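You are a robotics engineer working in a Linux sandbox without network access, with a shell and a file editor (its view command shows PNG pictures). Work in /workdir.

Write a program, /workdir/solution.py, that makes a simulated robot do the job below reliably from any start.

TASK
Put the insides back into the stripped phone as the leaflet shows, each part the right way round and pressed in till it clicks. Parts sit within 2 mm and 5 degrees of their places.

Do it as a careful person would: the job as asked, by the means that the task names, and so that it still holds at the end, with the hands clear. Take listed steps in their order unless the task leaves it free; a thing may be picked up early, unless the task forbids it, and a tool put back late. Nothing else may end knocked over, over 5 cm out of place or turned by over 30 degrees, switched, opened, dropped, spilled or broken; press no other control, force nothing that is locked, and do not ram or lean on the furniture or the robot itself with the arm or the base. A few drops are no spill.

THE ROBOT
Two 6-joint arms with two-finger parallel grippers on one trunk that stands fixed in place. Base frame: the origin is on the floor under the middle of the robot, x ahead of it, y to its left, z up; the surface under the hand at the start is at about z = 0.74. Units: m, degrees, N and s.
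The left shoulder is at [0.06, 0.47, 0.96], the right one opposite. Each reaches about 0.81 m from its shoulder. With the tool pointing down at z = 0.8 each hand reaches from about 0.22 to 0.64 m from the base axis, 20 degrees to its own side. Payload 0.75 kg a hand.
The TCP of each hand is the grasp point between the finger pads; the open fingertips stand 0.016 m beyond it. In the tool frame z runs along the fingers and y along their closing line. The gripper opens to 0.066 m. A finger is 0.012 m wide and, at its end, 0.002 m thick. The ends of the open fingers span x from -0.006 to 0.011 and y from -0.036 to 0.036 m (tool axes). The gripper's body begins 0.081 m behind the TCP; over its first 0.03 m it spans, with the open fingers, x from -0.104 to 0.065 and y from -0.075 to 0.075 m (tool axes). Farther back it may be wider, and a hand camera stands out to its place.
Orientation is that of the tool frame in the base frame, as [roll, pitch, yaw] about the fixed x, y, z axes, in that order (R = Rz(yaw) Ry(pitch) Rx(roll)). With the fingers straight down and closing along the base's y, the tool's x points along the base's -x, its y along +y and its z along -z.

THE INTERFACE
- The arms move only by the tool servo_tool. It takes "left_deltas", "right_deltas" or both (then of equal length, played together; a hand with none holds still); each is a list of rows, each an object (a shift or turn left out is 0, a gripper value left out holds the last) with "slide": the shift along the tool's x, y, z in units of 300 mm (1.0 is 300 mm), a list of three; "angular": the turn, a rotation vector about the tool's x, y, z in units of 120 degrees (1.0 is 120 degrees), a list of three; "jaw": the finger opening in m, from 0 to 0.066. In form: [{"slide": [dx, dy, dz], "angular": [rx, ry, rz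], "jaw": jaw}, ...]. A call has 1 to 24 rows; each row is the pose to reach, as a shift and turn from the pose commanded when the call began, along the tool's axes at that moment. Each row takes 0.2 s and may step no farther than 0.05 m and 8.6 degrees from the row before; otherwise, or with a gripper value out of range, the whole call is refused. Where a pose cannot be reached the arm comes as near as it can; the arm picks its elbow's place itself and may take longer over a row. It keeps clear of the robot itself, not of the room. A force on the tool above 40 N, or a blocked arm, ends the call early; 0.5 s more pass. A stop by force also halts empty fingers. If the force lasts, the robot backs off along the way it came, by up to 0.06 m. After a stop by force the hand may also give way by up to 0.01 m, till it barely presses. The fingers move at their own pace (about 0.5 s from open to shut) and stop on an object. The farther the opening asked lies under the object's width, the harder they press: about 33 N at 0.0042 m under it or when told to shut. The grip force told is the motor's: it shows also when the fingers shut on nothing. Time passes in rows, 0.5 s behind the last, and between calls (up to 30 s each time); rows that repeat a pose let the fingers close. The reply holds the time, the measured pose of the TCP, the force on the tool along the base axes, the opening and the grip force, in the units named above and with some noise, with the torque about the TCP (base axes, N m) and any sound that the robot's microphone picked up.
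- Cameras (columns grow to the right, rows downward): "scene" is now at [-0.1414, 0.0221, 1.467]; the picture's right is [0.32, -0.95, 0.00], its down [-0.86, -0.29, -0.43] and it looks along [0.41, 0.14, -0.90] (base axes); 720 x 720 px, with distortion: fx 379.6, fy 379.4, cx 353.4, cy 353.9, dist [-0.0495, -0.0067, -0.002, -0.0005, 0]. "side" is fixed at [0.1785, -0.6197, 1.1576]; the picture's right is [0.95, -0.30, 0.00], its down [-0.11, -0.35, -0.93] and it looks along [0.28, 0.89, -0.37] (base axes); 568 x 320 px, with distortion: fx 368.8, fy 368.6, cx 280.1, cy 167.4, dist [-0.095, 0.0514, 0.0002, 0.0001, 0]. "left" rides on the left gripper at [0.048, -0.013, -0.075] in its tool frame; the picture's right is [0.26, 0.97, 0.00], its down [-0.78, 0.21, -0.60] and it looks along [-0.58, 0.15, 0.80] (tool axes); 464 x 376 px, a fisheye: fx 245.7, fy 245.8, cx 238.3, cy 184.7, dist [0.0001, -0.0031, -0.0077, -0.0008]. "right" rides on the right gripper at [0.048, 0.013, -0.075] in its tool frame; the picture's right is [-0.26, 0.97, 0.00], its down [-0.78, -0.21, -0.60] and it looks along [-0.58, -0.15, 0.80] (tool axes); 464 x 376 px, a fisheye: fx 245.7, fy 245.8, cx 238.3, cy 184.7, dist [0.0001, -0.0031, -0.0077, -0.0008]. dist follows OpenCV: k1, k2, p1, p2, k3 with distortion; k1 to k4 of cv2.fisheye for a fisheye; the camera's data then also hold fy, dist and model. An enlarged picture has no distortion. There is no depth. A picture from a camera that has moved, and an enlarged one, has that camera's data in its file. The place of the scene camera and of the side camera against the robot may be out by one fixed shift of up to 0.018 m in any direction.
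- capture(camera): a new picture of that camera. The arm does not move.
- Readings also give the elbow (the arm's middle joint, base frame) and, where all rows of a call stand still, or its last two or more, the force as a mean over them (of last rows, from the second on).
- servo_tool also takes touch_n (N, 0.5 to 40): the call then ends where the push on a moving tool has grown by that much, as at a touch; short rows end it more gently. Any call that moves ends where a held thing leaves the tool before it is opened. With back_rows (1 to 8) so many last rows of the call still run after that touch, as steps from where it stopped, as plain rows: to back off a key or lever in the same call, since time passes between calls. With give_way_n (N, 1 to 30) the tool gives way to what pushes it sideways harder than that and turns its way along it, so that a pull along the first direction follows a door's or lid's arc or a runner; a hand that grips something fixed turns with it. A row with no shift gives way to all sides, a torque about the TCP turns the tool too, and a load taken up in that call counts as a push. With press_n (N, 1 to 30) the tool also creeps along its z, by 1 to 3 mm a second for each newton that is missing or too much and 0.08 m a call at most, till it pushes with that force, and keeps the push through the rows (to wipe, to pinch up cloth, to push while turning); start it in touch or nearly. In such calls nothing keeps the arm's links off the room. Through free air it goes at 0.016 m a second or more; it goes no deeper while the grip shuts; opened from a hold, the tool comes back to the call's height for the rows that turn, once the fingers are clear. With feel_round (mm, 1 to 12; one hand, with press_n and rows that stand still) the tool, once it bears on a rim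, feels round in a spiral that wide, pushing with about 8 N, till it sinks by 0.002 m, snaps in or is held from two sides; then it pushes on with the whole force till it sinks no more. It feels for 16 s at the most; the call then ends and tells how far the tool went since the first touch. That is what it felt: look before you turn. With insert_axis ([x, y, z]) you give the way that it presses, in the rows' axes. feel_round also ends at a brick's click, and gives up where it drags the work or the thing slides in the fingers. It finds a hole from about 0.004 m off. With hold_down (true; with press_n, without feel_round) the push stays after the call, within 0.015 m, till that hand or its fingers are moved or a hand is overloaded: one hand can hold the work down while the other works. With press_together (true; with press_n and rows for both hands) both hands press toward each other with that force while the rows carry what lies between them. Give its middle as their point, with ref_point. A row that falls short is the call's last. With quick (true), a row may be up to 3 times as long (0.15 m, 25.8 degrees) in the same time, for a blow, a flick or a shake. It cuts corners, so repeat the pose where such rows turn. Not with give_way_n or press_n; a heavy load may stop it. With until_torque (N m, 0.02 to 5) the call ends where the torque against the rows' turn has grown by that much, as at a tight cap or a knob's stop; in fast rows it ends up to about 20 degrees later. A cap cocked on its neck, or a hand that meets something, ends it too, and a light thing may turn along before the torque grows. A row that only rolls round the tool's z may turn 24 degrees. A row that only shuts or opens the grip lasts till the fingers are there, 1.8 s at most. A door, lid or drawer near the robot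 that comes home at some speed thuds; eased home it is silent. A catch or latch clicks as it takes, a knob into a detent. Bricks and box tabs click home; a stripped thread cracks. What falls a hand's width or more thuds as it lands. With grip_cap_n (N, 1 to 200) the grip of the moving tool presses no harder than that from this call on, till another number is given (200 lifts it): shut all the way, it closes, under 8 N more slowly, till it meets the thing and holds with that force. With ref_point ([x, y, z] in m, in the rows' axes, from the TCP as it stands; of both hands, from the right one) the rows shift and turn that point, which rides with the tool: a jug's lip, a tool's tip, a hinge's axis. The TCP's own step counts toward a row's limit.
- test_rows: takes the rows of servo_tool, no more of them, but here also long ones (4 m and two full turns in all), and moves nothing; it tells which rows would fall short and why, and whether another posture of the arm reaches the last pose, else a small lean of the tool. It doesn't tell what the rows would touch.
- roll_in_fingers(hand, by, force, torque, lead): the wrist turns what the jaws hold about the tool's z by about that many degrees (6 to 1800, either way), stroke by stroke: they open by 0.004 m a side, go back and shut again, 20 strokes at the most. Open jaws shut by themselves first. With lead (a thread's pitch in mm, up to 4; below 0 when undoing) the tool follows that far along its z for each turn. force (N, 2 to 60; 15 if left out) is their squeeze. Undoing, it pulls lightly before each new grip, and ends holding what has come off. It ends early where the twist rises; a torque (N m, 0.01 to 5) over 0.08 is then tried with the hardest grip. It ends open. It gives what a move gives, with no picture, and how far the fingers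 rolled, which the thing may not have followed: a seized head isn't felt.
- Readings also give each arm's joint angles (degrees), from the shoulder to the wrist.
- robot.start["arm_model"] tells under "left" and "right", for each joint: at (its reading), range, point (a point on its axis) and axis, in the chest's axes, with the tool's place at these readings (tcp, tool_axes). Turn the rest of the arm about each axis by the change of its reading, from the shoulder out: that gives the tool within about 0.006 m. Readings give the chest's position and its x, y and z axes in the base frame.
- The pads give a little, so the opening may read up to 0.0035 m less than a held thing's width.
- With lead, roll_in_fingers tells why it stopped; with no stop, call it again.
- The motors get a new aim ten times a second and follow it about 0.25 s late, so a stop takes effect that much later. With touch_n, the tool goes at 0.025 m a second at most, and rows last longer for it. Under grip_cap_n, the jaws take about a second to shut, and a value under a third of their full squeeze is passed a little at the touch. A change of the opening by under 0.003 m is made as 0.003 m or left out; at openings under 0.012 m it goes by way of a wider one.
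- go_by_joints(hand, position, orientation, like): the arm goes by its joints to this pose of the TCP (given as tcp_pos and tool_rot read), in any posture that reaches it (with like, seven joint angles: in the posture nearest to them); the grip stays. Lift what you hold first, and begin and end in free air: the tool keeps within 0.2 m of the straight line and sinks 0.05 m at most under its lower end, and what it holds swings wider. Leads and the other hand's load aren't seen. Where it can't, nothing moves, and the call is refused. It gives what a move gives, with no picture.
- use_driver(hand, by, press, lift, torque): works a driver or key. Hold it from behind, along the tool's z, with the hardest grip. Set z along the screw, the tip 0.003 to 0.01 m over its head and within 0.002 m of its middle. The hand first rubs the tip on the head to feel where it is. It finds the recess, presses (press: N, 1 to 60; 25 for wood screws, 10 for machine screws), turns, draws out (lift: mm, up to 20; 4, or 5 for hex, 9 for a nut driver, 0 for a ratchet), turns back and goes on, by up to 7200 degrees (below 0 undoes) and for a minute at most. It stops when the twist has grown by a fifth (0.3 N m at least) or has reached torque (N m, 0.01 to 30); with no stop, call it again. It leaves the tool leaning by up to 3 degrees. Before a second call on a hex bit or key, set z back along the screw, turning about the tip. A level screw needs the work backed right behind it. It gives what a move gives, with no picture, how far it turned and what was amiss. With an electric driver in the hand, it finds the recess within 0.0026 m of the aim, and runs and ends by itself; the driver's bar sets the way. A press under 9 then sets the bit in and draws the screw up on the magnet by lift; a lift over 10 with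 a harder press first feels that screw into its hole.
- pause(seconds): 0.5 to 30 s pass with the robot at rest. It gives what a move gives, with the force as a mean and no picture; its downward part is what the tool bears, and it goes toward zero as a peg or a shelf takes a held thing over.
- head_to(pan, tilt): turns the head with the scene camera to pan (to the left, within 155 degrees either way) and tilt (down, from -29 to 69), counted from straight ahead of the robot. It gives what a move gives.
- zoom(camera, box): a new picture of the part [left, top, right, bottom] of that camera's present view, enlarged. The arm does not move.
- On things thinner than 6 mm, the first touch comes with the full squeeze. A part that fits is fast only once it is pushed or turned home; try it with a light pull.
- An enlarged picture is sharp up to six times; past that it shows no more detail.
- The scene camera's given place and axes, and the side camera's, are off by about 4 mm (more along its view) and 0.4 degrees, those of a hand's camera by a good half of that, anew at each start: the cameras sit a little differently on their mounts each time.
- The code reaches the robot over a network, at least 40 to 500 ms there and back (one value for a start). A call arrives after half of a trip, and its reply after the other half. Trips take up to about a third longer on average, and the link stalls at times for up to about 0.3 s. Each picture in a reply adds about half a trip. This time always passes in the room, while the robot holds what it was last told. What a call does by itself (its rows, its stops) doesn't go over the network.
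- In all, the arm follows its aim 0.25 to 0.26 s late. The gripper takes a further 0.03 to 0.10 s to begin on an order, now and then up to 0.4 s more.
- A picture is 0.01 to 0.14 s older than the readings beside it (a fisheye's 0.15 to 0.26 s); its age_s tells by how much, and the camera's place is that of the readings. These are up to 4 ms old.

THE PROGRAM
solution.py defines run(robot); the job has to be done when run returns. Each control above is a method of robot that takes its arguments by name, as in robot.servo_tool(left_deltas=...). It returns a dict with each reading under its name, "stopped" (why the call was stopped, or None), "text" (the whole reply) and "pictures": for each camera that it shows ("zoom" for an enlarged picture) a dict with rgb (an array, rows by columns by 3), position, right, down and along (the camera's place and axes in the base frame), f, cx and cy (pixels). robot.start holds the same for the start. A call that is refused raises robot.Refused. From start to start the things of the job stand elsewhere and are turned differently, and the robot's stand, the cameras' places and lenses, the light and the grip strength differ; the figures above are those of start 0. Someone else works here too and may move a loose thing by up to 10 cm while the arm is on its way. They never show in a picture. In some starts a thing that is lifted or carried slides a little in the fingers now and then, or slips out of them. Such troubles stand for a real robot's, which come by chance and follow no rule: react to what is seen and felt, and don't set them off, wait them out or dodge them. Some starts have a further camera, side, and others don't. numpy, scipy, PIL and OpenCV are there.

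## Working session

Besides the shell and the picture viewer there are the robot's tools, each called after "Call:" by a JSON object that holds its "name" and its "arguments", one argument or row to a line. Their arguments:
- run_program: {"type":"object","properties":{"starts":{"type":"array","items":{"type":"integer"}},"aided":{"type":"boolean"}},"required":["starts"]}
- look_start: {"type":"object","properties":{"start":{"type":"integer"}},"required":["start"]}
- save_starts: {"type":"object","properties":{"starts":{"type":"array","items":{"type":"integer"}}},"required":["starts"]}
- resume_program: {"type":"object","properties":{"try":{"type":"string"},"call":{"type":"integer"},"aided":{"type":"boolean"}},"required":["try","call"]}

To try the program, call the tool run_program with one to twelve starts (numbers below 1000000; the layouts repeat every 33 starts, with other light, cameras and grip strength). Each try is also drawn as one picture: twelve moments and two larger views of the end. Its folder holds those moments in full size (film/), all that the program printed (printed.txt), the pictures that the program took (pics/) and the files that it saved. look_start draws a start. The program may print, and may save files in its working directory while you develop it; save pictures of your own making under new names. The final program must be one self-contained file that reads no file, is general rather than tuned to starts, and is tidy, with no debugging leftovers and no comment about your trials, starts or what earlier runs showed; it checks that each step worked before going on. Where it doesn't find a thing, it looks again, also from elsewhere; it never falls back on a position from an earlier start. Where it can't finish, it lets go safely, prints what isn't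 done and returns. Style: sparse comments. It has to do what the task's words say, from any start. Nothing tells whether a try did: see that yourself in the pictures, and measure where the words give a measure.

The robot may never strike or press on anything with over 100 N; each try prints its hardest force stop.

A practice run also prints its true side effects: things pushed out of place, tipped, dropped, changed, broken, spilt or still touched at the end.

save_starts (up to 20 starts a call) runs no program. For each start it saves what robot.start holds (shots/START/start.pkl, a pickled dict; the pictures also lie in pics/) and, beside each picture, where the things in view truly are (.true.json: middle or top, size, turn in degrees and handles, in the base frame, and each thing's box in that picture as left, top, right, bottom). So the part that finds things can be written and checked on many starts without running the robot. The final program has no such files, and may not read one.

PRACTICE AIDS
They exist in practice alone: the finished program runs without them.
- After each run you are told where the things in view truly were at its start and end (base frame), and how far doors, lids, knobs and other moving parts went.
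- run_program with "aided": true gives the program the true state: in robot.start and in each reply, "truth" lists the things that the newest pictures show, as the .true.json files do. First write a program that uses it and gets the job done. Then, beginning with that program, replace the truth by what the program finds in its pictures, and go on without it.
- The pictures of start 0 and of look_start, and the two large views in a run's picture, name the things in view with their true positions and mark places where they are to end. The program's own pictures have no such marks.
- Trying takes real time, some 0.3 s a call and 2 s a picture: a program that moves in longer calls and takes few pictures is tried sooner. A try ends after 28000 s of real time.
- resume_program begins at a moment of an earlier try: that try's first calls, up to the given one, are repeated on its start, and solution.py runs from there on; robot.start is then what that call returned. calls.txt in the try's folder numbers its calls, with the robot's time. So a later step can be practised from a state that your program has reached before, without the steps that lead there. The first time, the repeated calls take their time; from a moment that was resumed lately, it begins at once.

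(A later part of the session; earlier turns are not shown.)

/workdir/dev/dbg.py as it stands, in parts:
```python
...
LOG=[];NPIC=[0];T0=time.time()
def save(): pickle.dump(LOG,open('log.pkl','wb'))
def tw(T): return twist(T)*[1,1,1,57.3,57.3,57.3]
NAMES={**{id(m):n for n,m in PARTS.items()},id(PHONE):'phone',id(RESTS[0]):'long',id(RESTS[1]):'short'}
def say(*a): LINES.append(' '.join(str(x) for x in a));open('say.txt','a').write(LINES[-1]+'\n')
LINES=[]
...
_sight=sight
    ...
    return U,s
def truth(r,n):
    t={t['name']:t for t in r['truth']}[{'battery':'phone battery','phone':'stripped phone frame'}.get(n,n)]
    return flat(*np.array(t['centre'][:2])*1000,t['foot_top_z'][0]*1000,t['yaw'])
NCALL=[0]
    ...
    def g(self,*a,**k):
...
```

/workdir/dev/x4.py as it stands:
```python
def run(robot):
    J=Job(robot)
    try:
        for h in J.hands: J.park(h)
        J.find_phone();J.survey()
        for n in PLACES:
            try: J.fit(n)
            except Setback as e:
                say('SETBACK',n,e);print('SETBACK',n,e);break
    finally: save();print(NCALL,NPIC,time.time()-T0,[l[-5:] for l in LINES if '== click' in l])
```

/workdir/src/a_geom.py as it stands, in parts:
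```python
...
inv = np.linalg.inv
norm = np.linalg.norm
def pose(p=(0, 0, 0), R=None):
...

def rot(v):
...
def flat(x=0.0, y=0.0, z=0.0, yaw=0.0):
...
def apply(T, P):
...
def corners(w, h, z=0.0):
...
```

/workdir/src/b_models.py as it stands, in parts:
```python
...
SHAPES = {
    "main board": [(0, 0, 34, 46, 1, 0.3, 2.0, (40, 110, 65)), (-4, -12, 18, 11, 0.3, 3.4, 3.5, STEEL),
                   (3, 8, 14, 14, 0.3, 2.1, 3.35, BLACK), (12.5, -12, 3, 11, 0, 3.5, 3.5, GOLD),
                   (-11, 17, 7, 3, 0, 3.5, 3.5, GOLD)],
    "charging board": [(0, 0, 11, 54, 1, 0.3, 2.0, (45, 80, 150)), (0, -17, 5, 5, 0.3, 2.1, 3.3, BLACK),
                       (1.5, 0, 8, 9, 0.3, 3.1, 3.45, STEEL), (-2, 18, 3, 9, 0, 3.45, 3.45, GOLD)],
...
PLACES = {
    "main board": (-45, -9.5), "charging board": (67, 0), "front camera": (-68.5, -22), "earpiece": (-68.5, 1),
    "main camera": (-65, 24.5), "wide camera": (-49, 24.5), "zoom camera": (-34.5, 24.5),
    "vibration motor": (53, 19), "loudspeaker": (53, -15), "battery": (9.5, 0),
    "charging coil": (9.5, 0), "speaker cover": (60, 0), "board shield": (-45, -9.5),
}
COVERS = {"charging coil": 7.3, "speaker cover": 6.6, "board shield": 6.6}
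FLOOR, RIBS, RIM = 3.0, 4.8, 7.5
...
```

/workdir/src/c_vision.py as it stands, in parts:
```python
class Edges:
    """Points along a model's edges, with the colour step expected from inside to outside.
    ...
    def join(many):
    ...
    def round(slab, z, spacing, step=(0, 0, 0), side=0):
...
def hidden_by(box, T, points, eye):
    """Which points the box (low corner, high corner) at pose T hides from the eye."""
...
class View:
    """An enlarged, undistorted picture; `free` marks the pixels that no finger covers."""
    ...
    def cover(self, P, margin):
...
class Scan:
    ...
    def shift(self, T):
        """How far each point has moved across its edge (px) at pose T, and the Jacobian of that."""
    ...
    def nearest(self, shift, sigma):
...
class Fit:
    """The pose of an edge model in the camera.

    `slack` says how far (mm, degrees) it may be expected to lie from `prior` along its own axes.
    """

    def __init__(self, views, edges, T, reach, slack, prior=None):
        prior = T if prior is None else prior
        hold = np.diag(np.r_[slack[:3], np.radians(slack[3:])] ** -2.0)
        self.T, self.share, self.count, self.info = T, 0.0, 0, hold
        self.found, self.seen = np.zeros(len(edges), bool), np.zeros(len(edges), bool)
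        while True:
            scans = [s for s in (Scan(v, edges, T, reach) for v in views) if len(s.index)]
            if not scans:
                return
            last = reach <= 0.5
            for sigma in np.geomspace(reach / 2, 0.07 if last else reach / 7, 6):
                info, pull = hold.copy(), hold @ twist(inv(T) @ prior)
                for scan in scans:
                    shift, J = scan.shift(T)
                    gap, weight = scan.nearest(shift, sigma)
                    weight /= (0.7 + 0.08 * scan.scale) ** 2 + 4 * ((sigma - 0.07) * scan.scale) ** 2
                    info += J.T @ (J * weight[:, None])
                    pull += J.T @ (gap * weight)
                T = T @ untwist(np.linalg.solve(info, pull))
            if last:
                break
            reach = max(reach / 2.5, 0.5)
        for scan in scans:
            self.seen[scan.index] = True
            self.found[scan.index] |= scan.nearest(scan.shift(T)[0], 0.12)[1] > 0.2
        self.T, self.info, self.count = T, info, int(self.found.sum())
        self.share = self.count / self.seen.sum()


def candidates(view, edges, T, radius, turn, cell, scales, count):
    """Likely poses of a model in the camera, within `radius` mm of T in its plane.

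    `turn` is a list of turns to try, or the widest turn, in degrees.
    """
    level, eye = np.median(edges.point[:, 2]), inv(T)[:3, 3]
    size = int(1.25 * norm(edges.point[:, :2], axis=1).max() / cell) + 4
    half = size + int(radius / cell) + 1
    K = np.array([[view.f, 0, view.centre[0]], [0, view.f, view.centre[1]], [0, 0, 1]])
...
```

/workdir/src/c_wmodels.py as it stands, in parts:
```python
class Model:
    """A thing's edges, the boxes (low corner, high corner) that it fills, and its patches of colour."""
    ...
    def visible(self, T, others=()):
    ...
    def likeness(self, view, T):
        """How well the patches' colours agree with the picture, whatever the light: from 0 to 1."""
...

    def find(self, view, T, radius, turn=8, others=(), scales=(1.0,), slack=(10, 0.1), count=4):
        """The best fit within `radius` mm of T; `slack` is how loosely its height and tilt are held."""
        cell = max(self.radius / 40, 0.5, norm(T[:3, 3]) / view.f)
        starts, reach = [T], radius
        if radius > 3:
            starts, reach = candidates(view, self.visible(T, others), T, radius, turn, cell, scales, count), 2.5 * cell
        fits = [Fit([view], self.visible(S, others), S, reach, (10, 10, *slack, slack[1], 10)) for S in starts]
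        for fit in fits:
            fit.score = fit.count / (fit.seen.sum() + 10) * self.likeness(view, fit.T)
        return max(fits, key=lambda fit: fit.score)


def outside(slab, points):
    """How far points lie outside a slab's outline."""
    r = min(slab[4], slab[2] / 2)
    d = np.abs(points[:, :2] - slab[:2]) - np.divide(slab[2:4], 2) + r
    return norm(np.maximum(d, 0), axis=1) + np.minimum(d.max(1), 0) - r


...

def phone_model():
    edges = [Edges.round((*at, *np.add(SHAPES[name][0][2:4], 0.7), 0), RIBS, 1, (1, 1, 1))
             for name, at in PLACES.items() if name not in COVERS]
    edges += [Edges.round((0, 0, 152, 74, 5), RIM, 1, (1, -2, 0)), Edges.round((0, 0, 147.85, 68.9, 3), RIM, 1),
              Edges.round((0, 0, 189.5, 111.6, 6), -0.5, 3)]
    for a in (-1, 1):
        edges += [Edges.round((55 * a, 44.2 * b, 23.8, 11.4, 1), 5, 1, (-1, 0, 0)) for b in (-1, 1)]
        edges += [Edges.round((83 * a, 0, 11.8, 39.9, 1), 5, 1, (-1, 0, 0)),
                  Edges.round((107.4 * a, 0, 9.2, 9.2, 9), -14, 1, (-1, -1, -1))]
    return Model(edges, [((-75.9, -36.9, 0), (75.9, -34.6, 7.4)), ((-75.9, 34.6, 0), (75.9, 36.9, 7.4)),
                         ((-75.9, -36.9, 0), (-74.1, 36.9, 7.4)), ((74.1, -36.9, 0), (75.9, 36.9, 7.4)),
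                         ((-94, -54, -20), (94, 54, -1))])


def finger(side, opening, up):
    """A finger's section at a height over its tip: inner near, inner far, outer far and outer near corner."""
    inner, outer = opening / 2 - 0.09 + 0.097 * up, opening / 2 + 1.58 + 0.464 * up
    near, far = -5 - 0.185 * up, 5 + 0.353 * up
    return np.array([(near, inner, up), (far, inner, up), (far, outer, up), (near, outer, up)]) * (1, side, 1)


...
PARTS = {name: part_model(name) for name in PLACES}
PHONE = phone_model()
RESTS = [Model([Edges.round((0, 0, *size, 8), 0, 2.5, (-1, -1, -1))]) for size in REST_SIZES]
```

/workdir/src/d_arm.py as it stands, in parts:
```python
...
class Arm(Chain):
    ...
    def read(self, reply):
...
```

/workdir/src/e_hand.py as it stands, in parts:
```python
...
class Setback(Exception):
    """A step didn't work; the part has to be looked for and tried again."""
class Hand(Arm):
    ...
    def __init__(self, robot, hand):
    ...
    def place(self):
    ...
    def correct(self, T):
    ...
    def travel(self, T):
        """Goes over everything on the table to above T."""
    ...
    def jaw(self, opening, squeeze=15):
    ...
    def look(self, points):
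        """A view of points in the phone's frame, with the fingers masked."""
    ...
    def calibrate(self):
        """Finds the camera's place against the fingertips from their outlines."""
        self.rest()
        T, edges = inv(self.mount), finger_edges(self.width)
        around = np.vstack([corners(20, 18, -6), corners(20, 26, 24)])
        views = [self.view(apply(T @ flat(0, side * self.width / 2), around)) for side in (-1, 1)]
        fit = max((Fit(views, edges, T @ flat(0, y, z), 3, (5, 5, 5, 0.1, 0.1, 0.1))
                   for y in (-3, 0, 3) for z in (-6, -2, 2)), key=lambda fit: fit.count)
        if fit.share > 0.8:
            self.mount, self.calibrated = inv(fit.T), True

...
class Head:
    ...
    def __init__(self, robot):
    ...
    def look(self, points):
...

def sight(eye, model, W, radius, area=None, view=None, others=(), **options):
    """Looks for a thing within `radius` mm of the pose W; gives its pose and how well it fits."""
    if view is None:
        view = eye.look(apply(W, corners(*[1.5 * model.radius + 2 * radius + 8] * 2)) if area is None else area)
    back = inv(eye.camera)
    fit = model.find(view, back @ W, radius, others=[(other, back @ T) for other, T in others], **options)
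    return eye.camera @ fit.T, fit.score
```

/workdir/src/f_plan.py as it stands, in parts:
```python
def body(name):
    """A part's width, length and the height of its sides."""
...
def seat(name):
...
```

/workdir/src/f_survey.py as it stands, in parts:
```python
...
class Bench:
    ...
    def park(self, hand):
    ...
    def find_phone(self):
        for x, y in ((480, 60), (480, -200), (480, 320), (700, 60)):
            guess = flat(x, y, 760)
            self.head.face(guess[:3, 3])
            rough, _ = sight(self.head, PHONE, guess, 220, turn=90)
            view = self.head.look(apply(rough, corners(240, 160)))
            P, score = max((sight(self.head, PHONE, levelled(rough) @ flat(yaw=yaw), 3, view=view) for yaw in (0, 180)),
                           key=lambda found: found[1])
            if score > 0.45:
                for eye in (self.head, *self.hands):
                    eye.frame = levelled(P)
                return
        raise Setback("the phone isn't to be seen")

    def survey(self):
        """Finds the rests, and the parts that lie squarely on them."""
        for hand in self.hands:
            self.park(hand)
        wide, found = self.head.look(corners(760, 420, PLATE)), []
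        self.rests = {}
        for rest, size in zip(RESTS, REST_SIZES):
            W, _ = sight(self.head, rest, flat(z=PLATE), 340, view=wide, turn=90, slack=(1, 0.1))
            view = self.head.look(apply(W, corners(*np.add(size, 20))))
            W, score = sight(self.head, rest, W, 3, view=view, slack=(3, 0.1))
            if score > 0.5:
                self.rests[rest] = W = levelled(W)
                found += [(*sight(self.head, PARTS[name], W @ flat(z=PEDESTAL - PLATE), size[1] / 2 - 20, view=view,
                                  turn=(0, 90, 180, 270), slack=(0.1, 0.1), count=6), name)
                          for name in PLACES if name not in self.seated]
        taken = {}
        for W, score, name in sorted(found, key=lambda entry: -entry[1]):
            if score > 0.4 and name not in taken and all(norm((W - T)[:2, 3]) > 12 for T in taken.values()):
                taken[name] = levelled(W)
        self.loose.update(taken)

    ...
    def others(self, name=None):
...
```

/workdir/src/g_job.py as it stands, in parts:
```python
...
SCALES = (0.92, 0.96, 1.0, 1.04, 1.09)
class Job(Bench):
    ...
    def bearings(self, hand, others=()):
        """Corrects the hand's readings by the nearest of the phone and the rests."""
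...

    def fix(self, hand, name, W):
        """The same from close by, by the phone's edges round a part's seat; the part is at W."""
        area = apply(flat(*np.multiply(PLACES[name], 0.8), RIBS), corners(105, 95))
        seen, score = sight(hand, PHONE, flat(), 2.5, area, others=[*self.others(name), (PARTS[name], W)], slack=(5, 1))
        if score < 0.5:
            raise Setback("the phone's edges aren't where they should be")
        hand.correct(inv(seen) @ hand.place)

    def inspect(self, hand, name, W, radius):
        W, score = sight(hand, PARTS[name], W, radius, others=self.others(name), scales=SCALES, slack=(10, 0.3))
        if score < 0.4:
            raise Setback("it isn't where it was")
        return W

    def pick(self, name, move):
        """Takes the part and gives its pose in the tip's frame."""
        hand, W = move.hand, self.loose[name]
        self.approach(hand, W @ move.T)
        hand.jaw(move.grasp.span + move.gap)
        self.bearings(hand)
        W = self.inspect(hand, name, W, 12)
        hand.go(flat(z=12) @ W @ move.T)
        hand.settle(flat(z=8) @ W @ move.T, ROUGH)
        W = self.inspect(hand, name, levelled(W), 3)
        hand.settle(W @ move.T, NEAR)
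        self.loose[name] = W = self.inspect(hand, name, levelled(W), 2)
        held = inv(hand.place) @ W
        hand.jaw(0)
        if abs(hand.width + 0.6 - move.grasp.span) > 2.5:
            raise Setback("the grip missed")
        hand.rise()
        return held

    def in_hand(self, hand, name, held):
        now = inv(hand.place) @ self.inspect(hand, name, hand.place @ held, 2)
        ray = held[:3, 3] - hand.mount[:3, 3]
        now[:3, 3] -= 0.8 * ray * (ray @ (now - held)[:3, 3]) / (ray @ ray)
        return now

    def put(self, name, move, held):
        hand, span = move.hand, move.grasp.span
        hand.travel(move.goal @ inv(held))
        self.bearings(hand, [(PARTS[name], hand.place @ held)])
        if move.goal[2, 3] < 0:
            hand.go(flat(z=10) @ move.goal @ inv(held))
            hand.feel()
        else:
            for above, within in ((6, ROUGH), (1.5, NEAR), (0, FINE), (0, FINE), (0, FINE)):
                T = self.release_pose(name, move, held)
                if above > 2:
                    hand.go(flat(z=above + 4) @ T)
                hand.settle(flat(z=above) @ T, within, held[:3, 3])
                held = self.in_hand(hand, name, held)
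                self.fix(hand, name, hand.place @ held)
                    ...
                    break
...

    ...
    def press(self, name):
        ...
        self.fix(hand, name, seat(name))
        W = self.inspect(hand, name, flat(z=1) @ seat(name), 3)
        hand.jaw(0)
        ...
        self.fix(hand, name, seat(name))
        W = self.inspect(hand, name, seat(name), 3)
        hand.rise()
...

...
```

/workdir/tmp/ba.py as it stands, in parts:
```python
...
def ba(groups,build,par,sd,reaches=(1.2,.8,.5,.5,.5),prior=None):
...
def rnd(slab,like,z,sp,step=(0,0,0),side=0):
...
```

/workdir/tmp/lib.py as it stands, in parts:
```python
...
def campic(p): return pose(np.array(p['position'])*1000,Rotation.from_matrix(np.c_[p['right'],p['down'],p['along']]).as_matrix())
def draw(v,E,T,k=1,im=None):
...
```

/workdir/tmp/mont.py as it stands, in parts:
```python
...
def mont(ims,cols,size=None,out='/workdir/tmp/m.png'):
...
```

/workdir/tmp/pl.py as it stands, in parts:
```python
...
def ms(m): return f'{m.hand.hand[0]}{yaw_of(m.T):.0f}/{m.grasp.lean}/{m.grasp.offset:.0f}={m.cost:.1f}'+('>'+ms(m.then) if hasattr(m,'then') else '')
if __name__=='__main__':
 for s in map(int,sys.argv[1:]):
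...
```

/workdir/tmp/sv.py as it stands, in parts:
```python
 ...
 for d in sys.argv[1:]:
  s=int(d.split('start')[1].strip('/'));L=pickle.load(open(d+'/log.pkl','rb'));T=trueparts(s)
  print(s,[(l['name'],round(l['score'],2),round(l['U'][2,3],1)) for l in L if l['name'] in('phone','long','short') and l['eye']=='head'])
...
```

```bash
cd /workdir/tmp && cat > ov.py <<'E'
from lib import *
MOD={**PARTS,'phone':PHONE,'long':RESTS[0],'short':RESTS[1]}
def rd(r): return glob.glob(f'/workdir/runs/{r}*')[0]
def load(r): return [dict(l,d=rd(r)) for l in pickle.load(open(rd(r)+'/log.pkl','rb')) if 'n' in l]
def view(l):
    v=View(dict(rgb=cv2.imread(f"{l['d']}/v{l['n']:03d}.png")[...,::-1],f=l['f'],cx=l['c'][0],cy=l['c'][1]))
    if l['mount'] is not None:
        for side in (-1,1): v.cover(apply(inv(l['mount']),np.vstack([finger(side,l['w'],up) for up in (0,65)])),2+.003*v.f)
    return v
def oth(l): return [(MOD[n],T) for n,T in l['others']]
def grid(ims,cols,size,name='m'):
    ims=[cv2.resize(i,(size,size),interpolation=cv2.INTER_AREA) for i in ims];ims+=[0*ims[0]]*(-len(ims)%cols)
    cv2.imwrite(f'/workdir/tmp/{name}.png',np.vstack([np.hstack(ims[i:i+cols]) for i in range(0,len(ims),cols)]))
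def pic(l,T=None,k=1):
    v=view(l);T=l['T'] if T is None else T;v.rgb=(255*(v.rgb/255)**.7).astype(np.uint8)
    im=draw(v,MOD[l['name']].visible(T,oth(l)),T,k);cv2.putText(im,f"{l['n']} {l['name']} {l['score']:.2f}",(4,14),0,.5,(0,255,255));return im
if __name__=='__main__':
    L={l['n']:l for l in load(sys.argv[1])};ns=list(map(int,sys.argv[2:]))
    grid([pic(L[n]) for n in ns],min(3,len(ns)),464)
E
python3 ov.py 025 16 17 19 104 107 108
```

```text
(no output)
```

View /workdir/tmp/m.png

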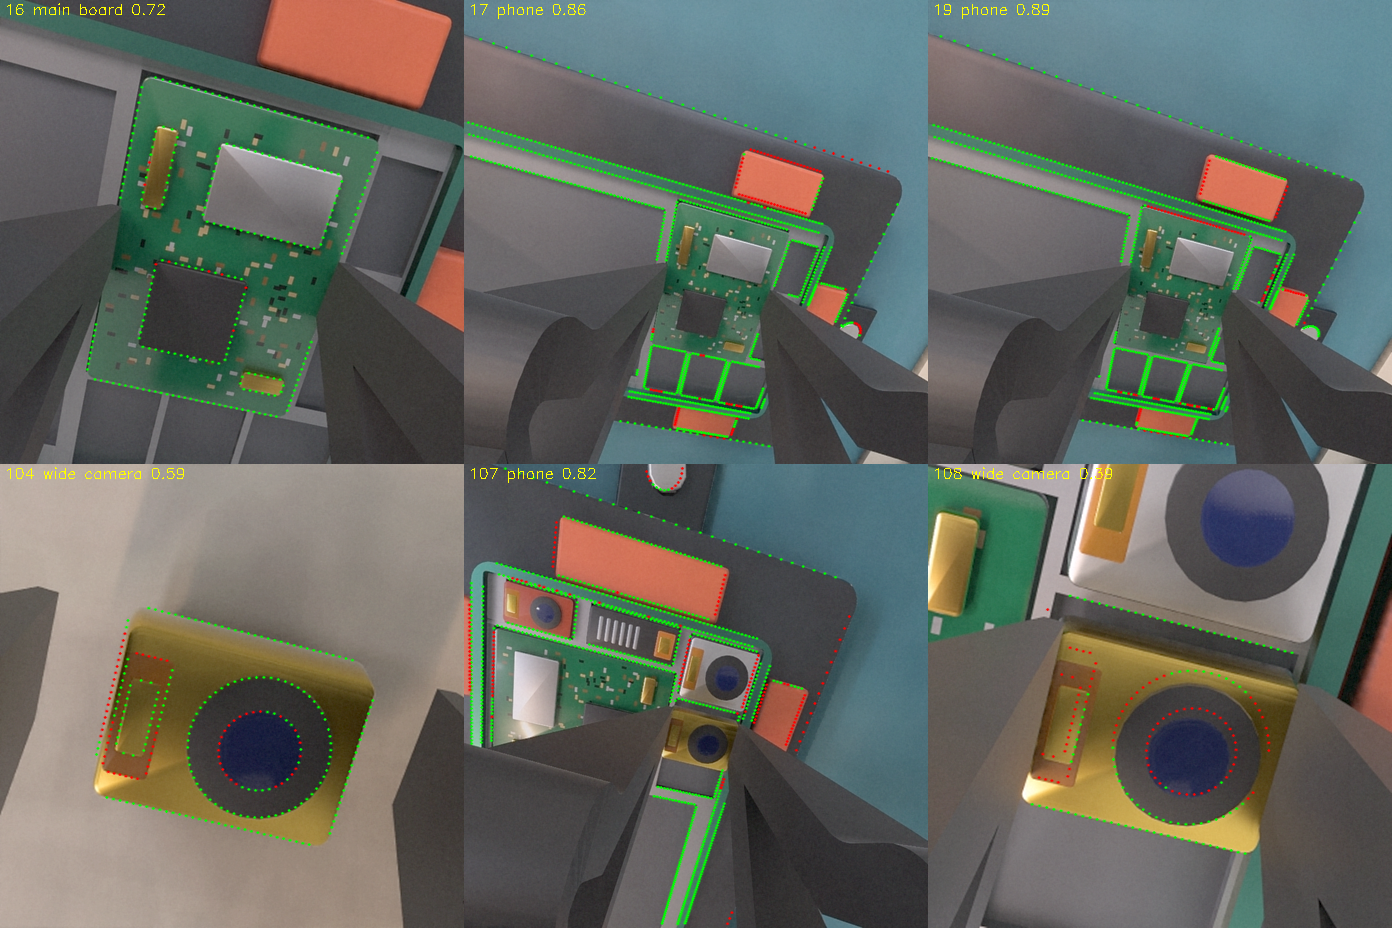

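```bash
cd /workdir
cat tmp/ba.py; cat tmp/ba_phone.py | head -50; python3 - <<'E'
import pickle,collections
L=pickle.load(open('/workdir/runs/008_start0/log.pkl','rb'))
print(len(L),L[0].keys(),collections.Counter(l['tag'].split('|')[0] for l in L))
E
```

```text
import pickle,sys
exec(open('/workdir/src/a_geom.py').read());exec(open('/workdir/src/c_vision.py').read())
from mont import mont
np.set_printoptions(precision=2,suppress=True,linewidth=200)
def campic(p): return pose(np.array(p['position'])*1000,Rotation.from_matrix(np.c_[p['right'],p['down'],p['along']]).as_matrix())
def draw(v,E,T,found=None,k=1):
    im=cv2.resize(np.ascontiguousarray(v.rgb[...,::-1]),None,fx=k,fy=k)
    s=Scan(v,E,T,.5)
    if len(s.index):
      w=s.nearest(s.shift(T)[0],.12)[1]
      for u,ww in zip(s.uv,w): cv2.circle(im,tuple((((u+.5)*k-.5)*16).astype(int)),12,(0,255,0) if ww>.2 else (0,0,255),-1,cv2.LINE_AA,4)
    return im
def ba(groups,build,par,sd,reaches=(1.2,.8,.5,.5,.5),prior=None):
    # groups: [views,T]; build(par,like)->(Edges,boxes)
    names=list(par);x=np.array([par[n] for n in names],float);x0=x.copy();n=len(x)
    sdv=np.array([sd.get(k,2.) for k in names])
    for reach in reaches:
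        like=dict(zip(names,x));E,boxes=build(like,like)
        dP=np.stack([(build(dict(zip(names,x+1e-4*np.eye(n)[k])),like)[0].point-E.point)/1e-4 for k in range(n)],2)
        S=[];xs=x.copy()
        for gi,(vs,T) in enumerate(groups):
            eye=inv(T)[:3,3];vis=np.ones(len(E),bool)
            for b in boxes: vis&=~hidden_by(b[:2],b[2] if len(b)>2 else np.eye(4),E.point,eye)
            for v in vs:
                s=Scan(v,E[vis],T,reach)
                if len(s.index): S.append((gi,s,np.flatnonzero(vis)[s.index]))
        for sigma in np.geomspace(reach/2,max(reach/6,.08),5):
            N=n+6*len(groups);A=np.eye(N)*1e-6;b=np.zeros(N)
            A[:n,:n]+=np.diag(sdv**-2.);b[:n]=(x0-x)/sdv**2;res=[]
            for gi,s,idx in S:
                s.edges.point=E.point[idx]+dP[idx]@(x-xs)
                sh,J=s.shift(groups[gi][1]);gap,w=s.nearest(sh,sigma);res+=list(gap[w>.2]/s.scale);w=w/(.5+.04*s.scale)**2
                JJ=np.c_[np.einsum('ni,nik->nk',J[:,:3],dP[idx]),J];ii=np.r_[:n,n+6*gi:n+6*gi+6]
                A[np.ix_(ii,ii)]+=JJ.T@(JJ*w[:,None]);b[ii]+=JJ.T@(gap*w)
            d=np.linalg.solve(A,b);x+=d[:n]
            for gi,g in enumerate(groups): g[1]=g[1]@untwist(d[n+6*gi:n+6*gi+6])
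    print('rms mm',np.std(res),len(res))
    return dict(zip(names,x)),dict(zip(names,np.sqrt(np.diag(inv(A))[:n])))
def rnd(slab,like,z,sp,step=(0,0,0),side=0):
    e=Edges.round(like,z,sp,step,side)
    e.point[:,:2]=(e.point[:,:2]-like[:2])*np.array(slab[2:4])/like[2:4]+slab[:2]
    return e
from ba import *
L=pickle.load(open('/workdir/runs/008_start0/log.pkl','rb'))
PK={'main':(-65.5,24.8,15.8,18.8),'wide':(-49.4,24.8,13.8,18.8),'zoom':(-34.8,24.8,12.8,18.8),'ear':(-69,1.1,9.8,22.8),'front':(-68.9,-22,9.8,16.8),'mb':(-45.3,-9.4,34.8,46.8),'bat':(9.4,0,68.8,58.8),'motor':(53.2,19.2,13.8,24.8),'ls':(53.2,-15,13.8,34.8),'cb':(67.2,0,11.8,54.8)}
par={f'{k}{i}':v[i] for k,v in PK.items() for i in range(4)}
par.update(zr=4,iw=147.6,ih=69.6,zb=4,bx=55,by=43.5,bw=24,bh=12,ex=83,ew=12,eh=40,hw=190,hh=110,hz=0,sx=108,sd=9,sz=-14)
def build(p,l):
    f=lambda g,*a,**k:rnd(g(p),g(l),*a,**k)
    E=[f(lambda p:[p[f'{k}{i}'] for i in range(4)]+[0],p['zr'],1,(1,1,1)) for k in PK]
    E+=[f(lambda p:[152,74,0,0][2:]+[152,74,5],7.5,1,(1,-2,0)),f(lambda p:[0,0,p['iw'],p['ih'],3],7.5,1)]
    E+=[f(lambda p:[a*p['bx'],b*p['by'],p['bw'],p['bh'],1],p['zb'],1,(-1,0,0)) for a in(-1,1) for b in(-1,1)]
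    E+=[f(lambda p:[a*p['ex'],0,p['ew'],p['eh'],1],p['zb'],1,(-1,0,0)) for a in(-1,1)]
    E+=[f(lambda p:[0,0,p['hw'],p['hh'],6],p['hz'],3)]
    E+=[f(lambda p:[a*p['sx'],0,p['sd'],p['sd'],9],p['sz'],1,(-1,-1,-1)) for a in(-1,1)]
    B=[((-75.9,-36.9,0),(75.9,-35,7.4)),((-75.9,35,0),(75.9,36.9,7.4)),((-75.9,-36.9,0),(-74,36.9,7.4)),((74,-36.9,0),(75.9,36.9,7.4)),((-94,-54,-20),(94,54,-1))]
    return Edges.join(E),B
G=[]
for yaw in (0,90,-90):
    P=[l['pic'] for l in L if l['tag']==f'phone|{yaw}'];V=[View(p) for p in P]
    T0=inv(campic(P[0]))@flat(440,130,760,-86);E=build(par,par)[0]
    rs=np.random.default_rng(0)
    best=max((Fit(V[:1],E[::3],T0@flat(*rs.normal(0,5,3)),5,(20,20,20,4,4,4)) for _ in range(40)),key=lambda f:f.share)
    f=Fit(V,E,best.T,1.2,(20,20,20,4,4,4));print(best.share,f.share,twist(inv(T0)@f.T)*[1,1,1,57.3,57.3,57.3]);G.append([V,f.T])
p,s=ba(G,build,par,{})
for k in PK: print(k,np.array([p[f'{k}{i}'] for i in range(4)]))
print({k:(round(float(v),2),round(float(s[k]),2)) for k,v in p.items() if not k[-1].isdigit()})
E=build(p,p)[0]
mont([draw(g[0][i],E,g[1]) for g in G[:2] for i in (0,1,6)],3)
220 dict_keys(['tag', 'h', 't', 'T', 'cmd', 'q', 'qr', 'qc', 'F', 'M', 'text', 'w', 'wall', 'J']) Counter({'go': 72, 'pause': 43, 'phone': 21, 'jaw': 16, '': 10, 'main board': 4, 'earpiece': 4, 'front camera': 4, 'main camera': 4, 'wide camera': 4, 'zoom camera': 4, 'board shield': 4, 'charging coil': 4, 'charging board': 4, 'loudspeaker': 4, 'vibration motor': 4, 'phone battery': 4, 'speaker cover': 4, 'start': 2, 'long parts rest': 2, 'short parts rest': 2})
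```

```bash
cd /workdir/tmp && cat > ba_ph2.py <<'E'
from ba import *
L=pickle.load(open('/workdir/runs/008_start0/log.pkl','rb'))
import lib
PK={n:(*p,*lib.SHAPES[n][0][2:4]) for n,p in lib.PLACES.items() if n not in lib.COVERS}
par=dict(gap=.7,iw=147.85,ih=68.9,it=7.5,ifo=4.8,ow=152,oh=74,ot=7.5,zb=5,zf=0,bx=55,by=44.2,bw=23.8,bh=11.4,ex=83,ew=11.8,eh=39.9,hw=189.5,hh=111.6,hz=-.5,hf=-19.5,sx=107.4,sd=9.2,sz=-14,dx=0,dy=0)
def build(p,l):
    f=lambda g,*a,**k:rnd(g(p),g(l),*a,**k)
    E=[f(lambda p:[v[0],v[1],v[2]+p['gap'],v[3]+p['gap'],0],4.8,1,(1,1,1)) for v in PK.values()]
    E+=[f(lambda p:[0,0,p['ow'],p['oh'],6],p['ot'],1,(1,-2,0),-1)]
    E+=[f(lambda p:[0,0,p['iw'],p['ih'],4],p[z],1,(-2,0,-1),s) for z,s in (('it',1),('ifo',-1))]
    B=[((-75.9,-36.9,0),(75.9,-35,7.)),((-75.9,35,0),(75.9,36.9,7.)),((-75.9,-36.9,0),(-74.2,36.9,7.)),((74.2,-36.9,0),(75.9,36.9,7.)),((-92,-53,-19),(92,53,-1)),((-75,-36,0),(75,36,4.5))]
    for z,s in (('zb',-1),('zf',1)):
      E+=[f(lambda p:[p['dx']+a*p['bx'],p['dy']+b*p['by'],p['bw'],p['bh'],1],p[z],1,(-1,0,0),s) for a in(-1,1) for b in(-1,1)]
      E+=[f(lambda p:[p['dx']+a*p['ex'],p['dy'],p['ew'],p['eh'],1],p[z],1,(-1,0,0),s) for a in(-1,1)]
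    E+=[f(lambda p:[p['dx'],p['dy'],p['hw'],p['hh'],6],p[z],3,(0,0,0),s) for z,s in (('hz',-1),('hf',1))]
    E+=[f(lambda p:[p['dx']+a*p['sx'],p['dy'],p['sd'],p['sd'],9],p['sz'],1,(-1,-1,-1)) for a in(-1,1)]
    return Edges.join(E),B
G=[]
for yaw in (0,90,-90):
    P=[l['pic'] for l in L if l['tag']==f'phone|{yaw}'];V=[View(p) for p in P]
    T0=inv(campic(P[0]))@flat(440,130,760,-86)
    G.append([V,lib.PHONE.find(V[0],T0,30,scales=(.9,1,1.1),slack=(10,3)).T])
p,s=ba(G,build,par,{},(1.5,1.2,.8,.5,.5,.5))
print({k:(round(float(v),2),round(float(s[k]),2)) for k,v in p.items()})
E,B=build(p,p)
def vis(T): return E[~np.any([hidden_by(b,np.eye(4),E.point,inv(T)[:3,3]) for b in B],0)]
mont([draw(g[0][i],vis(g[1]),g[1]) for g in G[:2] for i in (0,1,6)],3)
E
python3 ba_ph2.py
```

```text
rms mm 0.11650050620545437 12436
{'gap': (0.78, 0.0), 'iw': (147.86, 0.04), 'ih': (68.86, 0.02), 'it': (7.5, 2.0), 'ifo': (4.9, 0.03), 'ow': (151.97, 0.04), 'oh': (74.03, 0.02), 'ot': (7.55, 0.03), 'zb': (4.63, 0.07), 'zf': (5.93, 0.06), 'bx': (54.14, 0.03), 'by': (44.13, 0.02), 'bw': (25.86, 0.04), 'bh': (11.7, 0.02), 'ex': (82.97, 0.03), 'ew': (12.28, 0.04), 'eh': (40.08, 0.04), 'hw': (189.39, 0.13), 'hh': (111.47, 0.07), 'hz': (-0.36, 0.1), 'hf': (-19.5, 2.0), 'sx': (107.33, 0.14), 'sd': (9.23, 0.05), 'sz': (-13.71, 0.22), 'dx': (-0.02, 0.01), 'dy': (-0.03, 0.01)}
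```

View /workdir/tmp/m.png

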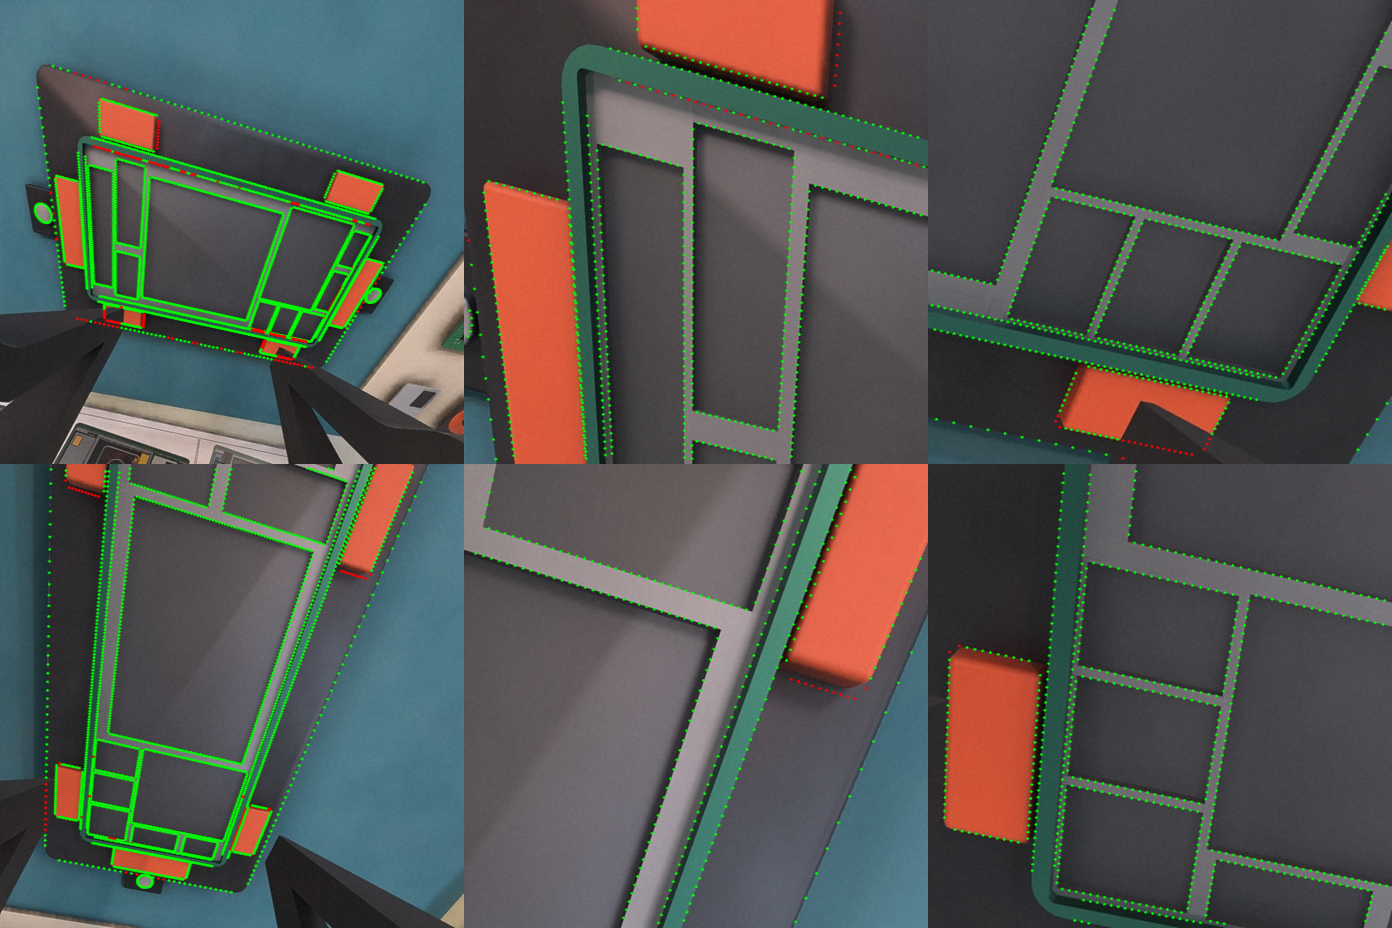

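```bash
cd /workdir && python3 - <<'E'
s=open('src/c_wmodels.py').read()
a=s.index('def phone_model');b=s.index('def finger(')
s=s[:a]+'''def phone_model(holder):
    """The frame has a little play in its holder, so the holder helps only to find it."""
    edges = [Edges.round((*at, *np.add(SHAPES[name][0][2:4], 0.75), 0), RIBS, 1, (1, 1, 1))
             for name, at in PLACES.items() if name not in COVERS]
    edges += [Edges.round((0, 0, 147.86, 68.86, 4), z, 1, (-2, 0, -1), side) for z, side in ((RIM, 1), (RIBS, -1))]
    edges += [Edges.round((0, 0, 152, 74, 6), RIM, 1, (1, -2, 0))]
    if holder:
        edges += [Edges.round((0, 0, 189.5, 111.6, 6), -0.5, 3)]
        for a in (-1, 1):
            edges += [Edges.round((55 * a, 44.2 * b, 23.8, 11.4, 1), 5, 1, (-1, 0, 0)) for b in (-1, 1)]
            edges += [Edges.round((83 * a, 0, 11.8, 39.9, 1), 5, 1, (-1, 0, 0)),
                      Edges.round((107.4 * a, 0, 9.2, 9.2, 9), -14, 1, (-1, -1, -1))]
    return Model(edges, [((-75.9, -36.9, 0), (75.9, -34.6, 7.4)), ((-75.9, 34.6, 0), (75.9, 36.9, 7.4)),
                         ((-75.9, -36.9, 0), (-74.1, 36.9, 7.4)), ((74.1, -36.9, 0), (75.9, 36.9, 7.4)),
                         ((-94, -54, -20), (94, 54, -1))])


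'''+s[b:]
s=s.replace('PHONE = phone_model()','PHONE, FRAME = phone_model(True), phone_model(False)')
a=s.index('    def find(');b=s.index('def outside')
s=s[:a]+'''    def find(self, views, T, radius, turn=8, others=(), scales=(1.0,), slack=(10, 0.1), count=4):
        """The best fit within `radius` mm of T; `slack` is how loosely its height and tilt are held."""
        cell = max(self.radius / 40, 0.5, norm(T[:3, 3]) / views[0].f)
        starts = [(T, 0.5), (T, 1.2), (T, min(radius, 3))]
        if radius > 3:
            found = candidates(views[0], self.visible(T, others), T, radius, turn, cell, scales, count)
            starts = starts[1:2] + [(S, 2.4 * cell) for S in found]
        fits = [Fit(views, self.visible(S, others), S, reach, (10, 10, *slack, slack[1], 10)) for S, reach in starts]
        for fit in fits:
            fit.score = fit.quality * self.likeness(views[0], fit.T)
        return max(fits, key=lambda fit: fit.score)


'''+s[b:]
open('src/c_wmodels.py','w').write(s)

s=open('src/c_vision.py').read()
s=s.replace('''        self.T, self.share, self.count, self.info = T, 0.0, 0, hold
        self.found, self.seen = np.zeros(len(edges), bool), np.zeros(len(edges), bool)
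''','''        self.T, self.quality = T, 0.0
''')
a=s.index('        for scan in scans:\n            self.seen');b=s.index('def candidates')
s=s[:a]+'''        weight = np.concatenate([scan.nearest(scan.shift(T)[0], 0.12)[1] for scan in scans])
        self.T, self.quality = T, np.tanh(3 * weight).sum() / (len(weight) + 10)


'''+s[b:]
s=s.replace('''    def __init__(self, views, edges, T, reach, slack, prior=None):
        prior = T if prior is None else prior
        hold =''','''    def __init__(self, views, edges, T, reach, slack):
        prior, hold = T,''').replace("from `prior` along","from T along")
open('src/c_vision.py','w').write(s)

s=open('src/e_hand.py').read()
s=s.replace("key=lambda fit: fit.count)\n        if fit.share > 0.8:","key=lambda fit: fit.quality)\n        if fit.quality > 0.75:")
s=s[:s.index('def sight')]+'''def sight(eye, model, W, radius, views=None, others=(), **options):
    """Looks for a thing within `radius` mm of the pose W; gives its pose and how well it fits."""
    views = views or [eye.look(apply(W, corners(*[1.5 * model.radius + 2 * radius + 8] * 2)))]
    back = inv(eye.camera)
    fit = model.find(views, back @ W, radius, others=[(other, back @ T) for other, T in others], **options)
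    return eye.camera @ fit.T, fit.score
'''
open('src/e_hand.py','w').write(s)
s=open('src/f_survey.py').read().replace('view=view','views=[view]').replace('view=wide','views=[wide]')
open('src/f_survey.py','w').write(s)

s=open('src/g_job.py').read()
a=s.index('    def fix(');b=s.index('    def pick')
s=s[:a]+'''    def fix(self, hand, name, W):
        """The same from close by, by the frame's edges round a part's seat; the part is at W."""
        views = [hand.look(corners(152, 74, RIBS)), hand.look(apply(seat(name), corners(*np.add(body(name)[:2], 30))))]
        seen, score = sight(hand, FRAME, flat(), 2.5, views, [*self.others(name), (PARTS[name], W)], slack=(5, 0.5))
        if score < 0.5:
            raise Setback("the phone's edges aren't where they should be")
        hand.correct(inv(seen) @ hand.place)

    def inspect(self, hand, name, W, radius, depth=10):
        W, score = sight(hand, PARTS[name], W, radius, others=self.others(name), scales=SCALES if depth > 2 else (1,),
                         slack=(depth, 0.3))
        if score < 0.35:
            raise Setback("it isn't where it was")
        return W

'''+s[b:]
a=s.index('        now = inv(hand.place) @ self.inspect');b=s.index('    def put(')
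s=s[:a]+'''        return inv(hand.place) @ self.inspect(hand, name, hand.place @ held, 2, 0.03)

'''+s[b:]
s=s.replace("flat(z=1) @ seat(name), 3)","flat(z=1) @ seat(name), 3, 0.03)").replace("hand, name, seat(name), 3)","hand, name, seat(name), 3, 0.03)")
open('src/g_job.py','w').write(s)

s=open('dev/dbg.py').read()
a=s.index('def sight(');b=s.index('def truth')
s=s[:a]+'''def sight(eye,model,W,radius,views=None,others=(),**o):
    views=views or [eye.look(apply(W, corners(*[1.5 * model.radius + 2 * radius + 8] * 2)))]
    U,s=_sight(eye,model,W,radius,views,others,**o);back=inv(eye.camera);n=NAMES.get(id(model),'?')
    for view in views: LOG.append(dict(n=view.n,first=views[0].n,name=n,f=view.f,c=view.centre,T=back@U,W=W,U=U,score=s,cam=eye.camera,eye=getattr(eye,'hand','head'),tip=getattr(eye,'tip',None),mount=getattr(eye,'mount',None),w=getattr(eye,'width',0),radius=radius,o=o,others=[(NAMES.get(id(m)),back@T) for m,T in others]))
    d=tw(inv(W)@U)
    if hasattr(eye,'place') and model.radius>60: d[:3]=apply(U@inv(W),eye.place[:3,3])-eye.place[:3,3]
    say(f'    v{views[0].n} {LOG[-1]["eye"][0]} {n[:6]} r{radius:.0f} s{s:.2f}',d)
    return U,s
'''+s[b:]
s=s.replace("id(PHONE):'phone',","id(PHONE):'phone',id(FRAME):'frame',")
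open('dev/dbg.py','w').write(s)
E
sed -i "s/'phone':PHONE,/'phone':PHONE,'frame':FRAME,/" tmp/ov.py
cat > dev/x4.py <<'E'
def photos(J,names):
    H=J.hands[0];J.park(J.hands[1]);H.jaw(66)
    for yaw,lean,x,y in ((0,10,-50,0),(90,10,-45,20),(180,20,-60,0),(270,15,-45,-15),(270,10,55,-15),(0,5,40,0),(180,25,45,0)):
        H.travel(flat(x,y,25,yaw)@pose(R=rot((0,np.radians(lean),0))));J.bearings(H);say('PHOTO')
        V=[H.look(corners(152,74,RIBS))]+[H.look(apply(flat(a),corners(55,74,RIBS))) for a in (-50,50)]
        H.correct(inv(sight(H,FRAME,flat(),2.5,V,J.others(),slack=(5,1))[0])@H.place)
        for n in names:
            if abs(PLACES[n][0]-x)<65: sight(H,PARTS[n],seat(n),1.5,others=J.others(n),slack=(2,.1))
def run(robot):
    J=Job(robot)
    try:
        for h in J.hands: J.park(h)
        J.find_phone();J.survey()
        for n in PLACES:
            try: J.fit(n)
            except Setback as e:
                say('SETBACK',n,e);print('SETBACK',n,e);break
            if n=='battery': photos(J,J.seated)
            if n=='board shield': photos(J,COVERS)
    finally: save();print(NCALL,NPIC,time.time()-T0,time.process_time(),[l[-5:] for l in LINES if '== click' in l])
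E
./mk.sh dev/dbg.py dev/x4.py
```

```text
(no output)
```

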